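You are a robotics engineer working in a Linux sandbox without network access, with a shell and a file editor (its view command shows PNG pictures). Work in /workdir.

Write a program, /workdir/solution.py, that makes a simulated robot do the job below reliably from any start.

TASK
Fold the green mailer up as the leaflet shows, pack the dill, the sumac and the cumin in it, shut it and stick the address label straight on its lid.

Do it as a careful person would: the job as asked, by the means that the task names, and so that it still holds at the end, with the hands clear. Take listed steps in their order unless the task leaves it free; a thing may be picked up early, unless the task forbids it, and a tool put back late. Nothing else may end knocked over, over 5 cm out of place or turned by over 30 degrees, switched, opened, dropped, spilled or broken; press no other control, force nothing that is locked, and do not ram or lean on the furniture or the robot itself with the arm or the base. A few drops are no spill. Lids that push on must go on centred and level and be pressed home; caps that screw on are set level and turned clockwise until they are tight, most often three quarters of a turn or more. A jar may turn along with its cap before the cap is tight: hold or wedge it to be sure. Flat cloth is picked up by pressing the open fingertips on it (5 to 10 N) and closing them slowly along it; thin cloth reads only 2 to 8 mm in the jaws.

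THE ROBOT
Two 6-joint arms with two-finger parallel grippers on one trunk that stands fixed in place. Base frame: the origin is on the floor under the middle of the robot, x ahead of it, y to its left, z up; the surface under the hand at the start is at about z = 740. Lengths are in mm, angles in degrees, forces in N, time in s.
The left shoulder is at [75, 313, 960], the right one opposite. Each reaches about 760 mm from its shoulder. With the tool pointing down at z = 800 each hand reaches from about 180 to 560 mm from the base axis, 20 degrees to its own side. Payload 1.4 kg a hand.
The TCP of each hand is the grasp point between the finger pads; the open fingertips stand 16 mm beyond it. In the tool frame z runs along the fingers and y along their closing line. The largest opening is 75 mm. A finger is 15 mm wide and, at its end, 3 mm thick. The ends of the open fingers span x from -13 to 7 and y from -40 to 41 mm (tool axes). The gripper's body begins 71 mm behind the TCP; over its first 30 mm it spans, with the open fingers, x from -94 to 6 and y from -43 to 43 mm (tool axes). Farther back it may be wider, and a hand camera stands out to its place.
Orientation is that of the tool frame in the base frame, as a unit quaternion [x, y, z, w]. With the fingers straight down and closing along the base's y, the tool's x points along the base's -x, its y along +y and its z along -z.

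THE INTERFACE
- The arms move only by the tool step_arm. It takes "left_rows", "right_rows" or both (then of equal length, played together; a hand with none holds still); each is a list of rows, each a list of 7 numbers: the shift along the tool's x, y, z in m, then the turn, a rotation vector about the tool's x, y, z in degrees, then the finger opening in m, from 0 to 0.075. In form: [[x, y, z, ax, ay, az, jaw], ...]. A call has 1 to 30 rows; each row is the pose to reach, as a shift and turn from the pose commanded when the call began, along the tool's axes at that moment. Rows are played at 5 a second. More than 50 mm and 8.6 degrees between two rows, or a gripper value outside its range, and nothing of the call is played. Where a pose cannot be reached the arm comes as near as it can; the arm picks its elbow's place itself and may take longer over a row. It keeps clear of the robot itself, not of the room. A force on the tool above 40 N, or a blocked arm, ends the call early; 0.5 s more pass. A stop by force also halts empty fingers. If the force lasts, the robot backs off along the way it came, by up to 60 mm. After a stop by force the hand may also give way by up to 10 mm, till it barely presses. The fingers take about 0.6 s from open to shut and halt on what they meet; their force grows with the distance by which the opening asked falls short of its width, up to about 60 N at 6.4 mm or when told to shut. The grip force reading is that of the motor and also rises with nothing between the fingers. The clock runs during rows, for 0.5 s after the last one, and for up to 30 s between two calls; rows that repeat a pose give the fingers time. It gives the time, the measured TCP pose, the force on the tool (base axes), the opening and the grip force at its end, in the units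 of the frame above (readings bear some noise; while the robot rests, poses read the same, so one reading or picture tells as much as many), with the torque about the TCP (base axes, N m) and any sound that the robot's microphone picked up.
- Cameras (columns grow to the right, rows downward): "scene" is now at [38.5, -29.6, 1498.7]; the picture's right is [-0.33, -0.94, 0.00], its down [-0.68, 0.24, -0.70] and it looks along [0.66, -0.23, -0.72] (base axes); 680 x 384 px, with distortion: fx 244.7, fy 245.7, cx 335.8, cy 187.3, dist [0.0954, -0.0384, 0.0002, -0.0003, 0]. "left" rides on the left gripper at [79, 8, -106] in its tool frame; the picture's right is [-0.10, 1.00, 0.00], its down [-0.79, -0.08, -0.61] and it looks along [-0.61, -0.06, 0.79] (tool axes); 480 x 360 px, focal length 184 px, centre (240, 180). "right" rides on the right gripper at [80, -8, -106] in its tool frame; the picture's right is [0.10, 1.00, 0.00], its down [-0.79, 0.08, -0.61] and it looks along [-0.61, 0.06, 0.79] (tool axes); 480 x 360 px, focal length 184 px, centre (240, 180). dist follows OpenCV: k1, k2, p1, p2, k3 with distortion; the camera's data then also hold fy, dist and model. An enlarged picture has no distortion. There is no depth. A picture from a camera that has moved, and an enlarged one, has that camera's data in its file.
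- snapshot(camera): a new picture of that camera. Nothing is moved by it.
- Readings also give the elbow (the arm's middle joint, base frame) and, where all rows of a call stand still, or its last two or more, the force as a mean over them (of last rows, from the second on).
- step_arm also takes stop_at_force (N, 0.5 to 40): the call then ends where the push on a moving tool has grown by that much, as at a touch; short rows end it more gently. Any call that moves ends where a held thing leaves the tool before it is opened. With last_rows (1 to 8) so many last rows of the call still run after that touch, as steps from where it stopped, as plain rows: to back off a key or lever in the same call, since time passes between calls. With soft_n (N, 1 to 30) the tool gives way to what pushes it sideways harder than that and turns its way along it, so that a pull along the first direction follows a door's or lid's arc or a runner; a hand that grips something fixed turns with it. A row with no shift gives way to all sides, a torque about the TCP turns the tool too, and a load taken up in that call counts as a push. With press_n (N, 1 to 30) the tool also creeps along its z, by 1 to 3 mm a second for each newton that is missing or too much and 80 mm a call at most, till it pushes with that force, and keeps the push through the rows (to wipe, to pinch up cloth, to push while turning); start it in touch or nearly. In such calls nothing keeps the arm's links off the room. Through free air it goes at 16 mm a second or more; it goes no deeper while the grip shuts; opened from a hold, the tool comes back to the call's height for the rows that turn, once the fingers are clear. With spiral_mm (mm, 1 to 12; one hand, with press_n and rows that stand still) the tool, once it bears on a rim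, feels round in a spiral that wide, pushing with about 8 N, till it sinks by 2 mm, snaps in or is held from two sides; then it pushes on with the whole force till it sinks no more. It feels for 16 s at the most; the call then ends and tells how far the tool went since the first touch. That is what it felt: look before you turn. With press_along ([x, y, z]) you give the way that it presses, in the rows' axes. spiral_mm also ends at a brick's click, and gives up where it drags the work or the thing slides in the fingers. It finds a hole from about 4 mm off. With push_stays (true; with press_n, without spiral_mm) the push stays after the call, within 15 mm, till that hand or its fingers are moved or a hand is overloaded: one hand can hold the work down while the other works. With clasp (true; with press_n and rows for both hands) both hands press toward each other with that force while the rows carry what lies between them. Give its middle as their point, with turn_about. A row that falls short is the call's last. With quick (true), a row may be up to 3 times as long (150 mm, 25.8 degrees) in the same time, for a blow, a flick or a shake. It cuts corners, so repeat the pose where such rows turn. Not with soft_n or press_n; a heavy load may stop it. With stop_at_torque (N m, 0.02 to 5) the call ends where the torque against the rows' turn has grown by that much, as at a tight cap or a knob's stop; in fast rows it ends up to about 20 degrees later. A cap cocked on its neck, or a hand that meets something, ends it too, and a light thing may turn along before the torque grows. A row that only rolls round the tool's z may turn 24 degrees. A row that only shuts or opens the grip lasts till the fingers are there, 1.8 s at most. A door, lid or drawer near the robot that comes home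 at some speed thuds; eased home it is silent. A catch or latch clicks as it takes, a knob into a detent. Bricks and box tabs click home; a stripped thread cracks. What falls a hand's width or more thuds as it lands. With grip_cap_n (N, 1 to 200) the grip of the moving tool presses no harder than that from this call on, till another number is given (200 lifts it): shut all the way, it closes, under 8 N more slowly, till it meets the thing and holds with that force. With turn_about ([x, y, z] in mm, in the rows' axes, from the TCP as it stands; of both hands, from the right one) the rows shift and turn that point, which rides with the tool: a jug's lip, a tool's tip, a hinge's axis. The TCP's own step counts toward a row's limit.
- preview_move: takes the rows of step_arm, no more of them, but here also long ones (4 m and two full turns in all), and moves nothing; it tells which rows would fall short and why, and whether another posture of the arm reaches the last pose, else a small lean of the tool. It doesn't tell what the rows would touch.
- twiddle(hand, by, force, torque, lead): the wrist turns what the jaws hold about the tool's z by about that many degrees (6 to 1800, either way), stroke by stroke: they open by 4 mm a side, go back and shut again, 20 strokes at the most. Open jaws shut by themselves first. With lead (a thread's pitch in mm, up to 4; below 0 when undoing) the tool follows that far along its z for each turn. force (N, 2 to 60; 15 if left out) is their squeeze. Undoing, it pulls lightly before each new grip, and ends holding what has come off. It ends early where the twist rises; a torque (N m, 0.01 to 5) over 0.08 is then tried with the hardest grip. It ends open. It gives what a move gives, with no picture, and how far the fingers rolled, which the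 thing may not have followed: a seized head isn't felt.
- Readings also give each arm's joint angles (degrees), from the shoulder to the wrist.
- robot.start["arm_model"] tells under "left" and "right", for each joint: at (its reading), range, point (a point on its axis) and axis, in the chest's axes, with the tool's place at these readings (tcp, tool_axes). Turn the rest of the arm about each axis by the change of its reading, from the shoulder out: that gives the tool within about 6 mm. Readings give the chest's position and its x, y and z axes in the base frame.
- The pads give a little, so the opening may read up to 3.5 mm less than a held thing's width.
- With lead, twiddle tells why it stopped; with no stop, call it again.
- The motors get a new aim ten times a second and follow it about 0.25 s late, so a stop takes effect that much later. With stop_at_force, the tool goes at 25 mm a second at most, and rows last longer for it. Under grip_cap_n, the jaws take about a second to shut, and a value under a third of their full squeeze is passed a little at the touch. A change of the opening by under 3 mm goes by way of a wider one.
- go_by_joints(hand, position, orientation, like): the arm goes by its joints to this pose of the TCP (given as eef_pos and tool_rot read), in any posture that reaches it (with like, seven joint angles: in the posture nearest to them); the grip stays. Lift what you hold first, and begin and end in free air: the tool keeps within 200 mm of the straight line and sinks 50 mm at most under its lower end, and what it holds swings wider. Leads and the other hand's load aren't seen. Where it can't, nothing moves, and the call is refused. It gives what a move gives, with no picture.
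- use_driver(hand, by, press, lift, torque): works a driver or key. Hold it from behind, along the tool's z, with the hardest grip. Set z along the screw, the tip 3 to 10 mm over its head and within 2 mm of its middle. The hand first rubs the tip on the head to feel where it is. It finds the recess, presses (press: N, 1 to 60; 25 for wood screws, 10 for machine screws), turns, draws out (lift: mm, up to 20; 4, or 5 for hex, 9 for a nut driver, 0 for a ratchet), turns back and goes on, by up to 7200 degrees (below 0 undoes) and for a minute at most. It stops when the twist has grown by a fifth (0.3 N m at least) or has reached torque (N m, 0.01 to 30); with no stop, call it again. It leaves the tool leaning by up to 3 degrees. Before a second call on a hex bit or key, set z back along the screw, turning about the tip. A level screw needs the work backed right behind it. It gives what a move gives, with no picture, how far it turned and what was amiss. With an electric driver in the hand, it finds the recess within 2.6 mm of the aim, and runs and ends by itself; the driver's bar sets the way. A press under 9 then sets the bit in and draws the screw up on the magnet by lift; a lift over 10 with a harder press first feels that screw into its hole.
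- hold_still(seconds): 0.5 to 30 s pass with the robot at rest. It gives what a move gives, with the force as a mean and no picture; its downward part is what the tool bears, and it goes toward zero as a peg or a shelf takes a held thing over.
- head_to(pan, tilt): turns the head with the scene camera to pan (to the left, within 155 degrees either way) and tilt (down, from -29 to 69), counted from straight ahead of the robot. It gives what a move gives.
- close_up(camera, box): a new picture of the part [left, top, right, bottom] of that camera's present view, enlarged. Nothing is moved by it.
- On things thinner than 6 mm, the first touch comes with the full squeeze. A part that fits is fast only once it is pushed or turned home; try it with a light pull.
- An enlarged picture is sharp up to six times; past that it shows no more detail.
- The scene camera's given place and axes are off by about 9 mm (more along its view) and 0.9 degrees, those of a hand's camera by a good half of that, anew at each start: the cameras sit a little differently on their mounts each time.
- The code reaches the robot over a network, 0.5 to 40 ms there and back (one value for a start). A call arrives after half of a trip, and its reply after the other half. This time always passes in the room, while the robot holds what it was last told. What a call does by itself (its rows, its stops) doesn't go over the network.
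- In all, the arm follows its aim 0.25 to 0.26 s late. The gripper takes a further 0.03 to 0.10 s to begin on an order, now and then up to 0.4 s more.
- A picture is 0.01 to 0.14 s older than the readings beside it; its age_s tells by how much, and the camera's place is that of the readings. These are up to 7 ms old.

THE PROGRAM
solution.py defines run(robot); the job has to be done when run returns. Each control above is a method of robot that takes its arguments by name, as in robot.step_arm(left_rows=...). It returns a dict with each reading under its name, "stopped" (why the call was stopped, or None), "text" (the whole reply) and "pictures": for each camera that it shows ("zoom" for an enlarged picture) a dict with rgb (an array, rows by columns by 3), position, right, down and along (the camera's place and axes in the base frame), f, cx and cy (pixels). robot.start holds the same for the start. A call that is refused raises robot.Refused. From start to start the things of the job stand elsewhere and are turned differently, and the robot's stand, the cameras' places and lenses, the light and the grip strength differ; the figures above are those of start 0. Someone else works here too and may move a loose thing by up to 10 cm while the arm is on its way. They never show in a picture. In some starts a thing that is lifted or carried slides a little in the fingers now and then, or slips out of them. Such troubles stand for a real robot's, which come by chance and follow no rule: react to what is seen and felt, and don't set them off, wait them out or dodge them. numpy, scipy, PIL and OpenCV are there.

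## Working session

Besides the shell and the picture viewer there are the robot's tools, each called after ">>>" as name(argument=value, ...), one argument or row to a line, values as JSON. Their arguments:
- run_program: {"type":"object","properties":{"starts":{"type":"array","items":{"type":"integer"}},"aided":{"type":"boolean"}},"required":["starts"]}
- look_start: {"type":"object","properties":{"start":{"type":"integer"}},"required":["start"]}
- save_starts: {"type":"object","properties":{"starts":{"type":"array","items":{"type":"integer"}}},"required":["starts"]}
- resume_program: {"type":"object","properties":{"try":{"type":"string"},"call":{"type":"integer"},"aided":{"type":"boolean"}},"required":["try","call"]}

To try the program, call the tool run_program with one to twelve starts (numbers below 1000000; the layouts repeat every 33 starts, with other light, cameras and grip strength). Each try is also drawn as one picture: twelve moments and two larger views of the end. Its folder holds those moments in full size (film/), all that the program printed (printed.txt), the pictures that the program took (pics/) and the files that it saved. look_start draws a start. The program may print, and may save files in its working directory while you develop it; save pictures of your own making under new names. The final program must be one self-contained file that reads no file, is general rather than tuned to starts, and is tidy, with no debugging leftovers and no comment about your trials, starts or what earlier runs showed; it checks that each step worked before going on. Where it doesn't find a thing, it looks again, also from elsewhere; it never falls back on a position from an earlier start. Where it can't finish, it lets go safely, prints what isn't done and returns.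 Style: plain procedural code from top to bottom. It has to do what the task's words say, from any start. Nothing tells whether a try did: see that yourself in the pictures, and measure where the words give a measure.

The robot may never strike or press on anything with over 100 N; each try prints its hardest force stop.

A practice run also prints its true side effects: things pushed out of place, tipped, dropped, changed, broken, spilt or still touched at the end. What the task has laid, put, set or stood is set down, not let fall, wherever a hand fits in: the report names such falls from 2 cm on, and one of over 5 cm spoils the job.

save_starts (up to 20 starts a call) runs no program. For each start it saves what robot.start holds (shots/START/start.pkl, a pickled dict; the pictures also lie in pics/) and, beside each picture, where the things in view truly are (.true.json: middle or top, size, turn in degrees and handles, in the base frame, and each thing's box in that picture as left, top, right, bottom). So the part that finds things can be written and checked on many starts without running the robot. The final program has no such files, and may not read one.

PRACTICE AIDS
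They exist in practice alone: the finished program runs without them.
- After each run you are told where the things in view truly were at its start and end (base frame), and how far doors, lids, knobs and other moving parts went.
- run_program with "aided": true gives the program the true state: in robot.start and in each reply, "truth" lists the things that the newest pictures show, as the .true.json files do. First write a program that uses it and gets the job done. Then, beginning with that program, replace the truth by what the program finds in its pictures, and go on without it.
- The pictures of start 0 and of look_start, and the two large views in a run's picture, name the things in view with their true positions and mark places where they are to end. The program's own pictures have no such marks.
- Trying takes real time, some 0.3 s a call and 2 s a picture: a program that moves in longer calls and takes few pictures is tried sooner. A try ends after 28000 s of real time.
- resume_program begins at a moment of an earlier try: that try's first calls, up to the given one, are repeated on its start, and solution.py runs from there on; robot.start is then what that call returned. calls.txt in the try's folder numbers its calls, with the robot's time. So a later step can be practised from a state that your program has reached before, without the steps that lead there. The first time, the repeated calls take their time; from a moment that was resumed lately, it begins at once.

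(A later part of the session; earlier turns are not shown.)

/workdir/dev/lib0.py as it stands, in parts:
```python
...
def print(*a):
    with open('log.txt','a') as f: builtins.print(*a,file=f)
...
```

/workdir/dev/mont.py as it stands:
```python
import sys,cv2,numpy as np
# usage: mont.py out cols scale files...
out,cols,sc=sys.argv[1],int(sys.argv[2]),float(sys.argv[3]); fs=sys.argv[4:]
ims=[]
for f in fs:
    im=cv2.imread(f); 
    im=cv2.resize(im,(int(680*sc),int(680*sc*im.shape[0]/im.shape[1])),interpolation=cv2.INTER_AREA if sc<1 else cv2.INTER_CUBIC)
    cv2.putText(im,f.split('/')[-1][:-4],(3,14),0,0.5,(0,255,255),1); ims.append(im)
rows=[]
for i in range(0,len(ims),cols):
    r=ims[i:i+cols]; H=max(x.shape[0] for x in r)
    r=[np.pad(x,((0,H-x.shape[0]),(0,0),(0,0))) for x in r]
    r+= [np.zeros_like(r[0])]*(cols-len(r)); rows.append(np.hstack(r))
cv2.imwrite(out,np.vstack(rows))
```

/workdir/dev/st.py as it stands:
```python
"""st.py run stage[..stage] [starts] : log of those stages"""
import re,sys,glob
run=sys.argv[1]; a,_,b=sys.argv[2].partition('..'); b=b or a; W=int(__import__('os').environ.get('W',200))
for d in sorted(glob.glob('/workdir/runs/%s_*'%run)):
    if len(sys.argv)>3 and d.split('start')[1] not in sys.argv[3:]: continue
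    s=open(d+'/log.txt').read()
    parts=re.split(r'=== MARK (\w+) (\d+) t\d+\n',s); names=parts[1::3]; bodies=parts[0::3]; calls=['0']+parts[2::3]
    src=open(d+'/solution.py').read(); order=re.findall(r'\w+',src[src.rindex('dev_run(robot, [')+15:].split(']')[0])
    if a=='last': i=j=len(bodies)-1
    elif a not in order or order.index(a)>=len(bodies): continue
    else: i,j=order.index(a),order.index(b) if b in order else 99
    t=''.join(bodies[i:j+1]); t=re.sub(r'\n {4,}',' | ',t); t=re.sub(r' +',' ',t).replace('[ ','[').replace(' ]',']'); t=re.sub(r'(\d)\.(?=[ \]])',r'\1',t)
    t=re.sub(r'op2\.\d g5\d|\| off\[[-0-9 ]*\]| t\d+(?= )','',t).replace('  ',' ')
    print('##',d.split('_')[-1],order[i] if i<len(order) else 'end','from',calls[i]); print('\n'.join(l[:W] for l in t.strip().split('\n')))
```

```bash
cd /workdir && ls -d runs/065* | tr '\n' ' '; echo; W=170 python3 dev/st.py 065 left_side 61 | head -70
```

```text
runs/065_start38 runs/065_start41 runs/065_start44 runs/065_start47 runs/065_start49 runs/065_start50 runs/065_start52 runs/065_start54 runs/065_start56 runs/065_start59 runs/065_start61 runs/065_start64 
## start61 left_side from 204
#211 one R[89 23 29] e[0 0 1] F[2 -2 0] op2.9 g9 | fw=89 rbe=90
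#213 drawn R[90 18 18] e[0 -1 2] F[-1 -2 8] op2.9 g5
#217 astride R[88 6 14] e[-1 1 1] F[0 -1 1] op34.0 g0 | rbe=86
#218 both R[89 4 12] e[0 -1 -1] F[-1 2 0] op2.7 g9 | rfe=89
#219 drawn R[90 3 7] e[1 0 2] F[0 -3 15] op3.1 g7  | look#221 122/14 back:83/70 back:83/70
#225 astride R[90 3 12] e[1 -2 -1] F[-1 0 1] op34.1 g0 | rbe=83
#226 both R[89 5 13] e[0 0 0] F[1 -1 2] op2.9 g9 | rbe=89
#227 drawn R[90 4 6] e[0 1 1] F[1 -1 10] op3.1 g5 | look#229 118/13 back:87/70 back:87/70
#233 held R[89 4 6] e[0 1 0] F[2 -1 4] | bw=87
#237 lifted L[-229 -15 56] e[-1 -3 0] F[1 0 1] R[97 -1 78] e[8 -4 -1] F[-1 1 -3] | rfe=84 fw=78 row=-1 bw=74 rbe=86 box[398 -11 -94] off[3 3 -5] z60 tilt10
#239 under L[-187 -15 88] e[1 -3 1] F[0 0 -2] R[93 -3 75] e[4 -6 -1] F[2 -1 0] | box[398 -8 -94] off[0 3 -5] z53 tilt11 z53 tilt11 | look#242 159/15 front:84/78
#242 up L[-105 -23 59] e[3 0 2] F[-1 1 2] op55.8 g0 R[86 6 13] e[-10 11 7] F[1 0 11] r[3 3 -1] | rfe=94 row=1 rbe=94 box[404 -1 -91]
TROUBLE #244 left_side the left outer crease stands at only -1 degrees
#257 hold L[-60 -52 25] e[0 3 -1] F[0 0 12] | bw=76 rbe=87 box[411 2 -88]
#266 one R[90 24 28] e[0 1 0] F[1 -1 0] op2.4 g30 | fw=89 rbe=90 box[380 -3 -91]
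#268 drawn R[89 26 24] e[-1 7 8] F[2 -10 25] r[2 0 0] op2.4 g30 | rbe=92 off[-2 2 0]
#269 astride R[91 6 13] e[1 1 0] F[0 0 2] op34.2 g0 | rbe=86 off[-2 2 0]
#270 both R[90 6 12] e[0 1 -1] F[0 2 3] op2.8 g9 | rfe=89 off[-2 2 0]
#271 drawn R[90 4 5] e[1 1 0] F[1 -7 15] op3.0 g5 | rbe=85 off[-2 2 0] | look#273 118/18 back:84/76 back:84/76
#277 held R[91 1 6] e[1 2 0] F[2 -4 8] op1.9 g54 | bw=85 box[383 -2 -88]
#281 lifted L[-228 -17 57] e[0 -5 1] F[1 0 1] R[95 -7 76] e[6 -6 -3] F[-1 1 -3] op1.9 g54 | fw=60 bw=75 box[372 -7 -89] off[3 -12 -1] z47 tilt31
#283 under L[-186 -14 89] e[2 -2 1] F[1 0 -1] R[96 -7 72] e[6 -6 -4] F[3 -3 0] op1.9 g54 | rfe=86 low=-2 box[365 -8 -85] off[4 -19 3] z39 tilt32 z38 tilt32 | look#286 166
#286 up L[-103 13 59] e[2 -1 3] F[-1 -1 2] op56.0 g0 R[96 0 6] e[-3 2 0] F[3 -3 10] | rfe=81 low=1 box[372 7 -81]
TROUBLE #288 left_side the left outer crease stands at only -1 degrees
#303 hold L[-60 -52 26] e[-1 -1 0] F[4 3 3] | fw=80 bw=73 box[376 14 -78]
#310 one R[88 26 30] e[-1 3 2] F[1 -1 3] op2.5 g9 | fw=88 rbe=90 box[379 -5 -91]
#312 drawn R[88 22 18] e[-1 3 2] F[2 -2 7] op2.9 g5
#313 astride R[89 6 14] e[-1 1 1] F[1 0 2] op34.1 g0 | rbe=86
#314 both R[87 7 14] e[-2 2 1] F[1 1 1] op2.6 g9 | rfe=91 rbe=91
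#315 drawn R[88 5 6] e[-1 2 1] F[-1 0 10] op3.4 g5 | look#317 119/21 back:86/73 back:86/73
#321 held R[90 5 6] e[0 2 0] F[0 0 4] | rfe=89 bw=87 rbe=89
#325 lifted L[-227 -14 55] e[1 -2 -1] F[1 -3 2] R[95 1 78] e[5 -2 -1] F[0 0 -3] | box[376 -9 -91] off[3 -3 -1] z71 tilt2
#327 under L[-187 -14 89] e[1 -2 1] F[-1 0 -3] R[91 0 75] e[2 -3 -1] F[3 -2 1] | liw=7 lwt=8 low=16 off[1 -3 -1] z66 tilt3 z66 tilt3
#330 up L[-111 -10 60] e[2 -1 4] F[-1 0 1] op56.4 g0 R[88 4 6] e[-3 3 0] F[2 0 12] | rfe=91 liw=5 lwt=6 low=88 lbe=89 rbe=91 box[379 -4 -90]
#334 rolled L[-77 -5 11] e[2 -1 0] F[-1 -2 3] op36.1 g1 R[89 5 7] e[-2 4 1] F[-3 3 -1] | liw=50 lwt=98 low=90
#337 low L[-81 -6 8] e[-1 -1 -1] F[4 2 0] op36.2 g1 | liw=54
 #339 TEXT stopped in row 9 (left hand): the held thing left the tool; the commanded pose is now the measured one
 #339 STOPPED stopped in row 9 (left hand): the held thing left the tool; the commanded pose is now the measured one
#340 pinched L[-90 -6 8] e[-1 -1 -2] F[-1 -3 1] op9.0 g6 | liw=108 lwt=72 lfe=89
 #342 TEXT heard: click
#342 press L[-91 -6 5] e[-2 -1 -1] F[0 -6 18] op9.2 g7 | liw=100 lwt=80
#344 open L[-97 -4 6] e[-8 1 0] F[-2 -3 11] op29.9 g0
```

```bash
cd /workdir && grep -h -A1 " pinched R" runs/06[45]*/log.txt | grep -B1 "label \[" | grep -v '^--' | cut -c1-150 | paste - - | awk '{$1="";$2="";print}' | cut -c1-200; grep -H "^label" runs/06[45]*/log.txt | cut -c1-100
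```

```text
  pinched R[307 53 82] e[-2 3 0] F[-1 1 2] label [323 70 81] yaw -39.0 tilt 1 z [75 87]
  pinched R[309 -50 83] e[-3 4 0] F[1 -2 1] label [321 -28 82] yaw -30.0 tilt 1 z [75 89]
  pinched R[263 47 84] e[-1 2 1] F[-2 1 1] label [278 65 81] yaw -35.0 tilt 0 z [75 87]
  pinched R[332 95 87] e[2 2 2] F[0 -4 2] label [313 114 81] yaw 26.0 tilt 0 z [75 87]
  pinched R[329 128 84] e[-1 2 1] F[0 0 0] label [336 147 81] yaw -21.0 tilt 0 z [75 87]
  pinched R[284 -31 85] e[-3 4 1] F[1 -2 1] label [290 -12 84] yaw -13.0 tilt 5 z [75 92]
  pinched R[439 114 83] e[0 2 1] F[-1 -1 0] label [444 141 81] yaw -22.0 tilt 1 z [75 87]
  pinched R[374 6 86] e[2 2 3] F[0 -1 2] label [370 27 75] yaw 0.0 tilt 0 z [75 76]
  pinched R[372 12 85] e[1 2 4] F[0 1 3] label [370 31 84] yaw 0.0 tilt 7 z [75 93]
  pinched R[378 53 87] e[1 0 1] F[0 -1 1] label [383 75 81] yaw -18.0 tilt 0 z [75 88]
  pinched R[338 -25 81] e[0 2 1] F[1 -2 1] label [344 -5 82] yaw -21.0 tilt 0 z [75 89]
  pinched R[345 -29 82] e[-1 3 1] F[0 -1 0] label [357 -9 81] yaw -30.0 tilt 0 z [75 87]
  pinched R[347 41 87] e[0 0 1] F[0 -1 0] label [354 66 81] yaw -25.0 tilt 0 z [75 87]
  pinched R[228 102 83] e[0 1 2] F[-3 1 1] label [237 123 81] yaw -31.0 tilt 0 z [75 87]
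  pinched R[397 18 86] e[0 2 3] F[0 -1 3] label [400 38 83] yaw -12.0 tilt 0 z [75 90]
  pinched R[361 57 84] e[0 -1 1] F[-2 -4 3] label [368 81 89] yaw -31.0 tilt 38 z [73 104]
runs/064_start66/log.txt:label [ 440.8 -448.2  -59.2   75. ] 180 60
runs/064_start67/log.txt:label [ 481.3 -299.5 -125.8   75. ] 0 60
runs/064_start72/log.txt:label [ 372.  -303.8 -116.8   75. ] 0 55
runs/064_start73/log.txt:label [ 467.2 -257.4 -124.1   75. ] 0 60
runs/064_start76/log.txt:label [ 500.8 -191.5  -95.9   75. ] 0 60
runs/064_start79/log.txt:label [ 604.2 -395.6  -56.6   75. ] 180 60
runs/064_start81/log.txt:label [ 551.  -422.4  -63.    75. ] 180 60
runs/064_start91/log.txt:label [ 522.5 -287.5  -61.5   75. ] 0 60
runs/064_start95/log.txt:label [ 605.6 -445.3  -54.3   75. ] 180 60
runs/064_start96/log.txt:label [ 351.1 -336.4  -58.9   75. ] 180 55
runs/065_start38/log.txt:label [ 555.8 -315.1 -111.6   75. ] 0 60
runs/065_start41/log.txt:label [ 386.8 -273.  -103.3   75. ] 0 50
runs/065_start44/log.txt:label [ 456.8 -386.9  -73.8   75. ] 180 60
runs/065_start47/log.txt:label [ 553.3 -417.7 -111.5   75. ] 0 60
runs/065_start49/log.txt:label [ 434.9 -349.   -79.8   75. ] 0 50
runs/065_start49/log.txt:label [ 440.1 -350.1  -87.7   75. ] 0 50
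runs/065_start50/log.txt:label [ 491.4 -351.9 -106.7   75. ] 0 60
runs/065_start52/log.txt:label [ 393.5 -325.7 -108.8   75. ] 0 50
runs/065_start52/log.txt:label [ 400.6 -326.6 -108.9   75. ] 0 55
runs/065_start54/log.txt:label [ 401.4 -338.8 -117.5   75. ] 0 60
runs/065_start56/log.txt:label [ 478.8 -329.7 -112.4   75. ] 0 60
runs/065_start59/log.txt:label [ 527.8 -212.1 -118.7   75. ] 0 60
runs/065_start61/log.txt:label [ 440.6 -380.  -102.8   75. ] 0 50
runs/065_start64/log.txt:label [ 489.4 -342.7 -118.9   75. ] 0 60
```

```bash
cd /workdir && W=200 python3 dev/st.py 065 put_label_on 52 49 | head -60; sed -n 536,545p runs/065_start52/calls.txt | cut -c1-260
```

```text
## start49 put_label_on from 498
label [435 -349 -80 75] 1.00 e[2 3]
label [434.9 -349 -79.8 75] 0 50
seen [434.6 -353 -79.1 76.8] 1.0
seen [434.7 -353 -79.1 77.8] 0.9
#508 pinched R[374 6 86] e[2 2 3] F[0 -1 2] | label [370 27 75] yaw 0.0 tilt 0 z [75 76] 
#510 peeled R[373 12 141] e[1 -2 -2] F[-1 0 -2] | label [370 27 75] yaw 0.0 tilt 0 z [75 76] 
in hand [0 0 0 -3] 0 | label [370 27 75] yaw 0.0 tilt 0 z [75 76] 
in hand [0 0 0 -3] 0 | label [370 27 75] yaw 0.0 tilt 0 z [75 76] 
in hand [0 0 0 -3] 0 | label [370 27 75] yaw 0.0 tilt 0 z [75 76] 
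TROUBLE #518 put_label_on the label stayed on its feeder | label [440 -350 -88 75] 1.00 e[2 3]
label [440.1 -350.1 -87.7 75] 0 50
seen [439.6 -352.9 -87.5 76.5] 1.0
seen [440.8 -354 -87.4 76.2] 1.0
#537 pinched R[372 12 85] e[1 2 4] F[0 1 3] | label [370 31 84] yaw 0.0 tilt 7 z [75 93] 
#539 peeled R[373 17 141] e[2 -2 0] F[-1 0 -4] | label [372 31 128] yaw 0.0 tilt 43 z [104 151] 
in hand [-0.9 -6.1 -1.1 -3.2] 0.8 | label [61 1 107] yaw 59.0 tilt 31 z [89 125] 
grip (0, 45, array([-0.2, 6.1, 1.1])) | label [19 14 91] yaw 0.0 tilt 48 z [65 117] 
#548 laid R[20 -16 64] e[0 1 1] F[1 -1 2] | label [20 7 65] yaw 0.0 tilt 1 z [56 74] 
#551 pinned L[19 21 58] e[0 1 -1] F[-2 -5 10] R[20 -16 63] e[0 1 1] F[-1 1 0] | label [20 7 64] yaw 0.0 tilt 4 z [54 73] 
#554 drawn L[19 21 58] e[0 1 -1] F[-2 -2 9] R[23 -44 65] e[3 -2 -1] F[-3 2 -2] op6.4 g0 | label [21 3 55] yaw 0.0 tilt 2 z [54 56]
## start52 put_label_on from 531
label [393 -326 -109 75] 1.00 e[2 2]
label [393.5 -325.7 -108.8 75] 0 50
seen [390.3 -328.3 -108.3 76.2] 1.0
seen [390.6 -329.9 -108.7 75.6] 1.0
 #541 TEXT stopped in row 5 (right hand): the force on the tool passed its limit at 40 N (the readings are from after the stop); the commanded pose is now the measured one
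 #541 STOPPED stopped in row 5 (right hand): the force on the tool passed its limit at 40 N (the readings are from after the stop); the commanded pose is now the measured one
TROUBLE #541 put_label_on stopped in row 5 (right hand): the force on the tool passed its limit at 40 N (the readings are from after the stop); the commanded pose is now the measured one | label [401 
label [400.6 -326.6 -108.9 75] 0 55
seen [397.2 -329.8 -108.6 75.7] 1.0
seen [398.5 -331 -108.9 75.2] 1.0
#558 pinched R[338 -25 81] e[0 2 1] F[1 -2 1] | label [344 -5 82] yaw -21.0 tilt 0 z [75 89] 
#560 peeled R[341 -18 138] e[-1 0 -2] F[0 0 -3] | label [347 -3 126] yaw -22.0 tilt 38 z [104 147] 
in hand [2.3 -3.8 -1.2 -2.7] 0.9 | label [63 7 108] yaw 58.0 tilt 31 z [90 126] 
grip (0, 45, array([-3.6, 3.8, 1.2])) | label [15 14 93] yaw 0.0 tilt 48 z [67 119] 
#568 laid R[15 -18 65] e[-1 2 2] F[0 0 2] | label [15 7 65] yaw 0.0 tilt 5 z [56 75] 
#571 pinned L[19 19 58] e[0 -1 -1] F[-1 -1 7] R[15 -18 65] e[-1 2 2] F[0 0 2] | label [15 6 65] yaw 0.0 tilt 9 z [54 75] 
#574 drawn L[20 19 58] e[1 -1 -1] F[-1 0 10] R[19 -46 66] e[2 -1 0] F[-3 2 -3] op6.4 g0 | label [15 2 56] yaw 0.0 tilt 5 z [54 59]
536 751.3 s step_arm
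537 751.3 s snapshot
538 752.5 s step_arm
539 752.5 s snapshot
540 753.9 s step_arm
541 755.7 s step_arm
542 755.7 s close_up
543 756.4 s go_by_joints
544 759.2 s step_arm
545 760.0 s go_by_joints
```

```bash
cd /workdir && cat src/p3_things.py src/p4_ready.py
```

```text
# ---------------------------------------------------------------- finding the tins

TINS = ("dill", "sumac", "cumin")
TIN = 22.0  # a tin's height
BOARD = 8.0  # the thickness of the board that the tins stand on


def paint(name, rgb):
    """From 0 to 1, how like that tin's paint each pixel is: dill is blue, sumac red and cumin yellow."""
    r, g, b = np.moveaxis(rgb, -1, 0)
    tint = {"dill": (b - g) / (b + g + 20) + 0.22, "sumac": (r - g) / (r + g + 20),
            "cumin": (np.minimum(g, 2 * g - 0.7 * r) - b) / (g + b + 20) * (r > g)}[name]
    return np.clip((tint - 0.22) / 0.12, 0, 1)


def see_tin(cam, name, P, span):
    """The tin's foot within span of the point P and at its height, and how well the tin's paint fits there."""
    x, y = np.meshgrid(*[np.arange(-span - 55, span + 56.0)] * 2, indexing="ij")
    points = P + np.stack([x, y, np.full_like(x, TIN)], -1)
    top = paint(name, sample(cam["rgb"].astype(np.float32), project(cam, points)))
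    ray, grid = cam["position"] - P, np.moveaxis(np.mgrid[-55:56, -55:56], 0, 2)
    radius = np.array([np.linalg.norm(grid - ray[:2] * depth / ray[2], axis=2) for depth in np.linspace(0, TIN, 9)])
    label = radius[0] < 14
    painted, around = (radius.min(0) < 20.5) & (radius[0] > 15.5), (radius.min(0) > 22) & (radius.min(0) < 28)
    weights = painted / painted.sum() - 0.5 * label / label.sum() - 0.6 * around / around.sum()
    _, share, _, (column, row) = cv2.minMaxLoc(cv2.matchTemplate(top, weights.astype(np.float32), cv2.TM_CCORR))
    return points[row + 55, column + 55] - TIN * UP, share


def in_mailer(P):
    return (np.abs(to_box(P)[:2]) < [85, 45]).all()


def floor_at(P):
    """The height of what a tin at P stands on."""
    on_board = "board" not in S or (np.abs(to_box(P, S["board"])[:2]) < [135, 65]).all()
    return TABLE + (CARD if in_mailer(P) else BOARD * on_board)


def find_tin(name, near=None):
    """The tin's foot, seen from the head: near a point, or else anywhere on the table, with the left hand moved aside."""
    for look in range(near is None, 4):
        if look > 1:
            travel(left=[raised(S["aim"][LEFT], 40), (parked if look == 2 else aside)(LEFT)])
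        if look:
            near = see_tin(scene_view(), name, np.array([540, 330 if look == 1 else 100, TABLE + BOARD]), 330 if look == 1 else 520)[0]
        zoom = scene_zoom(near, 70)
        P = see_tin(zoom, name, near, 50)[0]
        P, share = see_tin(zoom, name, np.r_[P[:2], floor_at(P)], 12)
        note_tin(name, P, share)
        if share > 0.3:
            return P
    raise Trouble(f"the {name} was not found")


def find_board():
    """Finds the tins, and the board by the two of them that stand most as they were set out on it."""
    S["tins"] = {name: find_tin(name) for name in TINS}
    dill, sumac, cumin = S["tins"].values()
    _, middle, along = min(((abs(np.linalg.norm(along) - 170), middle, along) for middle, along in (
        ((dill + cumin) / 2, cumin - dill), (sumac, 2 * (cumin - sumac)), (sumac, 2 * (sumac - dill)))), key=lambda way: way[0])
    S["board"] = np.r_[middle[:2], np.degrees(np.arctan2(along[1], along[0]))]


# ---------------------------------------------------------------- finding the label

FEEDER = 75.0  # the label's height over the table
LABEL = np.array([(25, 35, 0), (-25, 35, 0), (-25, -35, 0), (25, -35, 0)], float)


def paper(cam, P, size):
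    """How much like white paper each pixel is near the point P, with print up to size across wiped out."""
    pixels = size * cam["f"] / np.linalg.norm(P - cam["position"])
    light = cv2.GaussianBlur(cam["rgb"].astype(np.float32).min(2), (0, 0), 0.6)
    light = cv2.morphologyEx(light, cv2.MORPH_CLOSE, np.ones((int(pixels) | 1,) * 2))
    white = np.percentile(sample(light, project(cam, P + rectangle(24, 24)[0])[None]), 70)
    return np.clip(light / (white + 1), 0, 1)


def label_rim(x):
    """The label's rim on the feeder, for x = (x, y, yaw, height)."""
    P, N = rectangle(50, 70)
    return to_world(P + x[3] * UP, x), N @ frame(x)[1].T


def search_label(cam):
    """The three likeliest places of the white label on the front of its dark feeder, right of the mailer."""
    light = cv2.morphologyEx(from_above(cam, TABLE + FEEDER, 2).min(2), cv2.MORPH_CLOSE, np.ones((5, 5))) + 1
    light = np.clip(np.log(light / np.percentile(light[140:280, 100:320], 60)), -0.5, 0.3)
    light[:60] = light[:, 320:] = 0
    for _ in range(3):
        place = best_match(light, LABEL, range(-140, -39, 5), 12, 2, LABEL * [2.2, 1.6, 0] + [0, 47, 0])[0]
        yield place
        cv2.circle(light, (int(place[1] + 700) // 2, int(place[0] - 100) // 2), 22, -0.2, -1)


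def see_label(place, reach):
    """The label near a place (x, y, yaw, height) in an enlarged picture from the head, and the share of its rim that shows."""
    middle = to_world(place[3] * UP, place)
    zoom = scene_zoom(middle, 70)
    return fit_rim(zoom, paper(zoom, middle, 3), label_rim, place, [20, 20, 20, 0.01], (reach, 8, 3))


def find_label():
    """The label's place on its feeder as (x, y, yaw, height). Where it doesn't show, the right hand moves aside."""
    for look in range(3):
        if look:
            travel(right=[raised(S["aim"][RIGHT], 40), (parked if look == 1 else aside)(RIGHT)])
        for rough in search_label(scene_view()):
            place, agree = see_label([*rough, FEEDER], 16)
            note_label(place, agree)
            if agree > 0.6:
                return place
    raise Trouble("the label was not found")


# ---------------------------------------------------------------- getting ready

SQUARE = turn(0, 0, -90)
SURVEY = [(0, 10, 0, 60, 30, 120), (-45, 20, -10, 40, -10, 90), (-90, 0, -15, 0, 0, 70), (-130, 15, -10, -50, 0, 80),
          (-90, 45, 0, 30, 10, 90), (-90, 55, -10, -40, 60, 90), (-45, 0, -30, 0, 40, 80), (0, 0, -35, 40, 20, 80),
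          (0, 35, 0, 120, 40, 80), (20, 20, -20, 100, 120, 70), (50, 15, 0, 60, 80, 80), (0, 0, 15, 40, -40, 70)]


def own_axes(hand, camera, lean_out=0, lean_y=0):
    """Tool axes in the box frame, given as for the right hand and mirrored for the left."""
    return grip_axes(camera if hand == RIGHT else 180 - camera, SIDE[hand] * lean_out, lean_y)


def parked(hand, jaw=75):
    return np.array([230, -SIDE[hand] * 460, 965.0]), SQUARE @ own_axes(hand, -40), jaw, np.zeros(3)


def aside(hand):
    """Another place to wait, which frees the head's view of what the parked hand hides."""
    return (np.array([290, -SIDE[hand] * 130, 1000.0]), *parked(hand)[1:])


def is_parked(hand):
    return np.linalg.norm(S["aim"][hand][0] - parked(hand)[0]) < 10


def wake_up(robot):
    start = robot.start
    S.clear()
    S.update(robot=robot, reply=start, clicks=0, carrying=False, box=np.array([400, 0, -90.0]), fold=dict.fromkeys(NAMES, 0),
             rolled=set(), locked=set(), packed=set(), adrift=set(), label="feeder",
             model={}, cal={}, mount={}, sent={}, aim={}, q={}, lead={}, bias={})
    for hand in HANDS:
        S["model"][hand] = arm_model(start, hand)
        S["cal"][hand] = USUAL
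        (p, R), cam = reading(hand), start["pictures"][hand]
        S["mount"][hand] = R.T @ (cam["position"] - p), R.T @ axes_of(cam)
        take_over(hand, 75)


def find_flat_blank():
    """Finds the flat blank, turning the head if need be. Gives an enlarged picture of it."""
    S["head"] = np.zeros(6)
    for pan, tilt in ((0, 62), (0, 54), (20, 58), (-20, 58)):
        S["reply"] = ask("head_to", pan=pan, tilt=tilt)
        wait(0.5)
        cam = scene_view()
        place, share = search_blank(cam)
        if share > 0.4:
            S["box"] = fit_blank(cam, place, (8, 4, 3))[0]
            zoom = scene_zoom(to_world([0, 60, 0]), 200)
            S["box"] = fit_blank(zoom, S["box"], (20, 10, 5, 3))[0]
            return zoom
    raise Trouble("the flat mailer was not found")


def survey():
    """Finds the blank, sets the head's camera right by the blank's known size, and finds the other things."""
    travel(left=[parked(LEFT)], right=[parked(RIGHT)])
    for hand in HANDS:
        settle(hand)
    zoom = find_flat_blank()
    S["head"] = fit_camera(zoom, S["box"], (6, 4, 3))[0]
    S["edge"] = find_table_edge(shifted(S["wide"], S["head"]), S["box"])[0]
    note_frame()
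    note_colours(shifted(zoom, S["head"]))
    find_board()
    S["feeder"] = find_label()
    travel(left=[parked(LEFT)], right=[parked(RIGHT)])


def calibration_shot(hand, shots):
    cam, raw = hand_view(hand)
    x, agree = fit_camera(cam, S["box"], (40, 25, 12, 6, 3, 3) if len(shots) < 4 else (18, 10, 5, 3))
    if agree > 60:
        shots.append((raw, joints(hand), shifted(cam, x)))
        fit_arm(hand, shots)


def calibrate_arms():
    """Each hand looks at the blank from many sides, which shows where its readings are off."""
    middle = np.array([np.clip(S["box"][0], 385, 430), np.clip(S["box"][1], -60, 60), -90])
    for hand in HANDS:
        S["cal"][hand], shots = USUAL, []
        for camera, lean_out, lean_y, x, y, z in SURVEY:
            aim = pose([SIDE[hand] * x, y, z], own_axes(hand, camera, lean_out, lean_y), 75, place=middle)
            if solve(hand, aim[0], aim[1], S["q"][hand])[1] < 1:
                move(step=45, **{hand: [aim, aim]})
                calibration_shot(hand, shots)
        approach(**{hand: [parked(hand)]})
        if len(shots) < 6:
            raise Trouble(f"the {hand} hand's camera did not see the mailer")
        misfit = fit_arm(hand, shots, fingertips(hand, shots))
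        log(hand, len(misfit), misfit.mean(), misfit.max(), S["cal"][hand][12:15])
        if np.median(misfit) > 4.5:
            raise Trouble(f"the {hand} hand's pictures disagree")
```

```bash
cd /workdir && sed -n 500,512p runs/065_start49/calls.txt; ls runs/065_start49/pics | awk -F_ '$1>=500 && $1<=540' | grep png | tr '\n' ' '; echo; ls runs/065_start52/pics | awk -F_ '$1>=530 && $1<=560' | grep png | tr '\n' ' '; cat dev/pic.py
```

```text
500 676.6 s snapshot
501 677.0 s close_up
502 680.9 s step_arm
503 682.5 s step_arm
504 682.5 s snapshot
505 683.7 s step_arm
506 683.7 s snapshot
507 685.0 s step_arm
508 687.0 s step_arm
509 687.0 s close_up
510 690.6 s step_arm
511 690.6 s close_up
512 694.4 s step_arm
500_zoom.png 503_zoom.png 504_zoom.png 507_zoom.png 513_zoom.png 515_zoom.png 517_zoom.png 519_zoom.png 521_zoom.png 523_zoom.png 525_zoom.png 527_zoom.png 529_zoom.png 531_zoom.png 533_zoom.png 535_zoom.png 540_zoom.png 
530_zoom.png 536_zoom.png 539_zoom.png 542_zoom.png 543_zoom.png 546_zoom.png 549_zoom.png 551_zoom.png 553_zoom.png 555_zoom.png 557_zoom.png 559_zoom.png """pic.py RUN START cols scale call... : montage (/tmp/a.png) of the first zoom at or after each call"""
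import sys,glob,os,subprocess
d='/workdir/runs/%s_start%s/'%(sys.argv[1],sys.argv[2])
calls=[int(l.split()[0]) for l in open(d+'calls.txt') if 'close_up' in l]
pics=sorted(glob.glob(d+'pics/*_zoom.png'),key=lambda f:int(os.path.basename(f).split('_')[0]))
if len(calls)!=len(pics): print('mismatch',len(calls),len(pics))
k0=len(calls)-len(pics)
fs=[pics[next(i for i,c in enumerate(calls) if c>=int(a))-k0] for a in sys.argv[5:]]
print([os.path.basename(f) for f in fs])
subprocess.run(['python3','/workdir/dev/mont.py','/tmp/a.png',sys.argv[3],sys.argv[4]]+fs)
```

```bash
cd /workdir && python3 dev/pic.py 065 49 3 0.7 501 509 511 538 && cp /tmp/a.png /tmp/a1.png && python3 dev/pic.py 065 52 3 0.7 534 542 559 && python3 dev/mont.py /tmp/b.png 1 1 /tmp/a1.png /tmp/a.png; python3 -c "
from PIL import Image; print(Image.open('/tmp/b.png').size)"
```

```text
['548_zoom.png', '556_zoom.png', '558_zoom.png', '585_zoom.png']
['584_zoom.png', '592_zoom.png', '609_zoom.png']
(680, 384)
```

```bash
cd /workdir && cat dev/mont.py; python3 dev/mont.py /tmp/b.png 3 1.0 runs/065_start49/pics/{548,556,558}_zoom.png runs/065_start52/pics/{584,592,609}_zoom.png; python3 -c "
from PIL import Image; print(Image.open('/tmp/b.png').size)"; ls runs/065_start49/pics | sort -n | awk -F_ '$1>=548 && $1<=558' | tr '\n' ' '
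```

```text
import sys,cv2,numpy as np
# usage: mont.py out cols scale files...
out,cols,sc=sys.argv[1],int(sys.argv[2]),float(sys.argv[3]); fs=sys.argv[4:]
ims=[]
for f in fs:
    im=cv2.imread(f); 
    im=cv2.resize(im,(int(680*sc),int(680*sc*im.shape[0]/im.shape[1])),interpolation=cv2.INTER_AREA if sc<1 else cv2.INTER_CUBIC)
    cv2.putText(im,f.split('/')[-1][:-4],(3,14),0,0.5,(0,255,255),1); ims.append(im)
rows=[]
for i in range(0,len(ims),cols):
    r=ims[i:i+cols]; H=max(x.shape[0] for x in r)
    r=[np.pad(x,((0,H-x.shape[0]),(0,0),(0,0))) for x in r]
    r+= [np.zeros_like(r[0])]*(cols-len(r)); rows.append(np.hstack(r))
cv2.imwrite(out,np.vstack(rows))
(2040, 770)
548_zoom.json 548_zoom.png 551_right.json 551_right.png 553_right.json 553_right.png 556_zoom.json 556_zoom.png 558_zoom.json 558_zoom.png 
```

View /tmp/b.png

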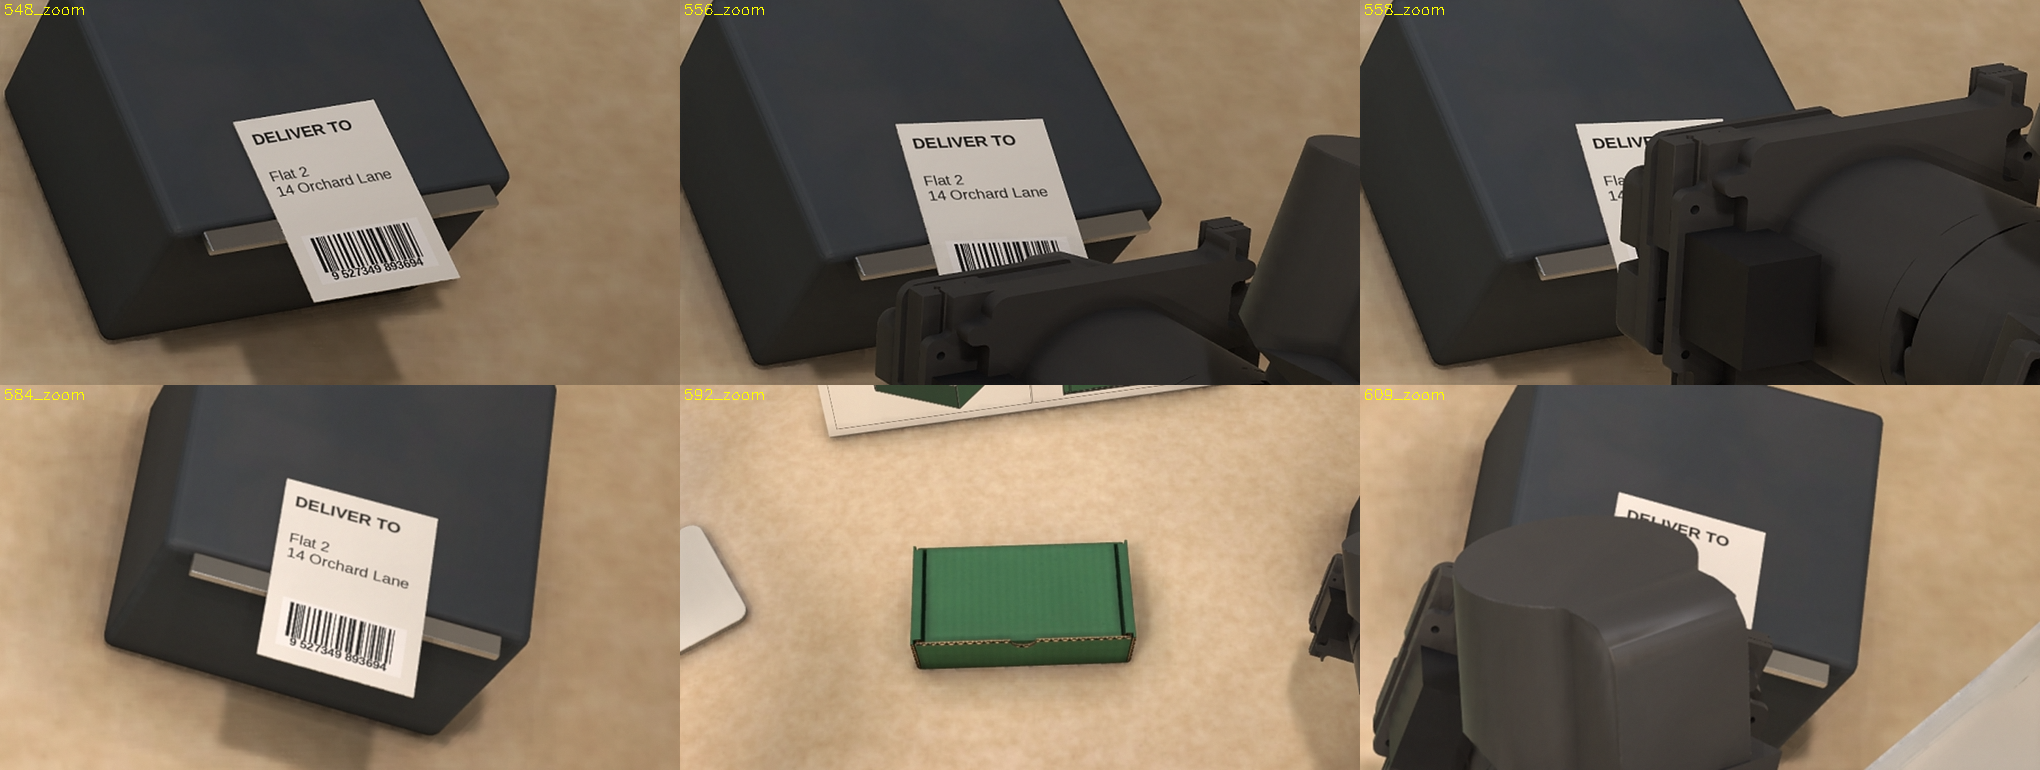

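```bash
cd /workdir && grep -h " pinched R" runs/06[45]*/log.txt | grep -v "op[89]" | awk 'substr($2,2)+0>600' | cut -c1-100; python3 dev/mont.py /tmp/b.png 2 1.3 runs/065_start49/pics/{551,553}_right.png $(ls runs/065_start52/pics/58[5-9]_right.png runs/065_start52/pics/59[01]_right.png 2>/dev/null); sed -n '/^def fingertips/,/^def /p;/^def fit_arm/,/^def /p;/^def fit_rim/,/^def /p;/^def hand_view/,/^def /p' src/p2_see.py
```

```text
#567 t760 pinched R[463 -143 86] e[1 1 1] F[1 0 1]
#569 t760 pinched R[307 53 82] e[-2 3 0] F[-1 1 2]
#570 t763 pinched R[309 -50 83] e[-3 4 0] F[1 -2 1]
#549 t747 pinched R[263 47 84] e[-1 2 1] F[-2 1 1]
#599 t840 pinched R[217 74 86] e[0 1 0] F[1 -2 4]
#671 t979 pinched R[452 -1 84] e[-1 1 1] F[4 2 0]
#534 t743 pinched R[467 -53 85] e[2 2 2] F[0 -1 0]
#574 t767 pinched R[332 95 87] e[2 2 2] F[0 -4 2]
#516 t698 pinched R[468 18 86] e[1 0 2] F[4 3 -1]
#578 t796 pinched R[333 -184 83] e[1 2 1] F[-4 0 2]
#515 t713 pinched R[329 128 84] e[-1 2 1] F[0 0 0]
#517 t729 pinched R[284 -31 85] e[-3 4 1] F[1 -2 1]
#519 t720 pinched R[406 -108 84] e[2 0 1] F[0 1 1]
#529 t718 pinched R[439 114 83] e[0 2 1] F[-1 -1 0]
#508 t687 pinched R[374 6 86] e[2 2 3] F[0 -1 2]
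#537 t724 pinched R[372 12 85] e[1 2 4] F[0 1 3]
#507 t704 pinched R[378 53 87] e[1 0 1] F[0 -1 1]
#558 t777 pinched R[338 -25 81] e[0 2 1] F[1 -2 1]
#509 t715 pinched R[345 -29 82] e[-1 3 1] F[0 -1 0]
#521 t719 pinched R[347 41 87] e[0 0 1] F[0 -1 0]
#514 t723 pinched R[228 102 83] e[0 1 2] F[-3 1 1]
#616 t860 pinched R[397 18 86] e[0 2 3] F[0 -1 3]
#507 t694 pinched R[361 57 84] e[0 -1 1] F[-2 -4 3]
def hand_view(hand):
    cam = ask("snapshot", camera=hand)["pictures"][hand]
    return on_hand(hand, cam, joints(hand)), cam


def on_hand(hand, cam, q, cal=None):
def fit_rim(cam, image, rim, x, spread, reaches):
    """Fits x, so that the points of rim(x) lie where the image, scaled from 0 to 1, falls off outward.

    Gives x and the share of the rim that agrees.
    """
    x = guess = np.array(x, float)
    for reach in reaches:
        s = np.arange(-reach - 2, reach + 2.1, 0.5)
        uv, normal, profile, seen = across_rim(cam, image, *rim(x), s)
        fall = cv2.blur(profile[:, :-6] - profile[:, 6:], (3, 1))
        best = (fall * (1 - 0.5 * np.abs(s[3:-3]) / (reach + 1))).argmax(1)
        ok = seen & (fall[np.arange(len(uv)), best] > 0.2)
        if ok.sum() < 10:
            return x, 0
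        found = uv + s[3:-3][best, None] * normal

        def misfit(x):
            return ((project(cam, rim(x)[0]) - found) * normal).sum(1)[ok]

        x = least_squares(lambda x: np.r_[misfit(x), (x - guess) / spread / 2], x, loss="cauchy", f_scale=max(0.5, reach / 6)).x
    return x, (np.abs(misfit(x)) < 1.2).sum() / len(uv)


def rectangle(width, depth, count=12):
def fingertips(hand, shots):
    """The pixels of the two open fingertips in the hand's camera."""
    image = np.percentile([cam["rgb"][..., 1] for cam, _, _ in shots], 75, axis=0).astype(np.float32)
    cam, tips = placed(shots[0][0], *S["mount"][hand]), []
    for y in (-38.5, 38.5):
        guess = project(cam, [5, y, TIP])
        along = unit(guess - project(cam, [0, y, 0]))
        across = np.array([-along[1], along[0]])
        s, t = np.meshgrid(np.arange(-30, 22, 0.25), np.arange(-24, 24, 0.25), indexing="ij")
        patch = sample(image, guess + s[..., None] * along + t[..., None] * across)
        dark = patch < (np.percentile(patch[:40], 15) + np.percentile(patch[-60:], 30)) / 2
        labels = cv2.connectedComponents(dark.astype(np.uint8))[1]
        finger = labels == np.bincount(labels[:8][dark[:8]], minlength=2).argmax()
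        end = np.nonzero(finger.sum(1) >= 8)[0].max()
        tips.append(guess + s[end, 0] * along + t[0][finger[end - 4]].mean() * across)
    return np.array(tips)


def fit_arm(hand, shots, tips=None):
def fit_arm(hand, shots, tips=None):
    """Fits the arm's calibration to where the blank shows its camera to have been. Gives each shot's misfit."""
    spread = np.r_[[3] * 6, 12, 12, 4, [1] * 3, [4] * 3, [0.5] * 3, [0.4] * 3]
    offset, axes = S["mount"][hand]

    def misfits(cal):
        out = []
        for cam, q, seen in shots:
            guess = on_hand(hand, cam, q, cal)
            spin = turn_of(axes_of(seen) @ axes_of(guess).T)
            slip = seen["position"] + 150 * seen["along"] - guess["position"] - 150 * guess["along"]
            out.append(np.r_[slip, 4 * spin])
        return np.array(out)

    def residuals(cal):
        out = np.r_[(misfits(cal) * weights[:, None]).ravel(), 0.7 * (cal - USUAL) / spread]
        if tips is None:
            return out
        cam = placed(shots[0][0], offset + cal[12:15], turn(*cal[15:18]) @ axes)
        return np.r_[out, 3 * (project(cam, [[5.8, -38.5, 15.3], [5.8, 38.5, 15.3]]) - tips).ravel()]

    cal, weights = S["cal"][hand], np.ones(len(shots))
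    for _ in range(2 if tips is None else 5):
        r = residuals(cal)
        J = np.array([(residuals(cal + 0.01 * e) - r) / 0.01 for e in np.eye(len(cal))]).T
        cal = cal - np.linalg.lstsq(J, r, rcond=None)[0]
        weights = 1 / np.sqrt(1 + (misfits(cal) ** 2).sum(1) / 9)
    S["cal"][hand] = cal
    return np.linalg.norm(misfits(cal), axis=1)
```

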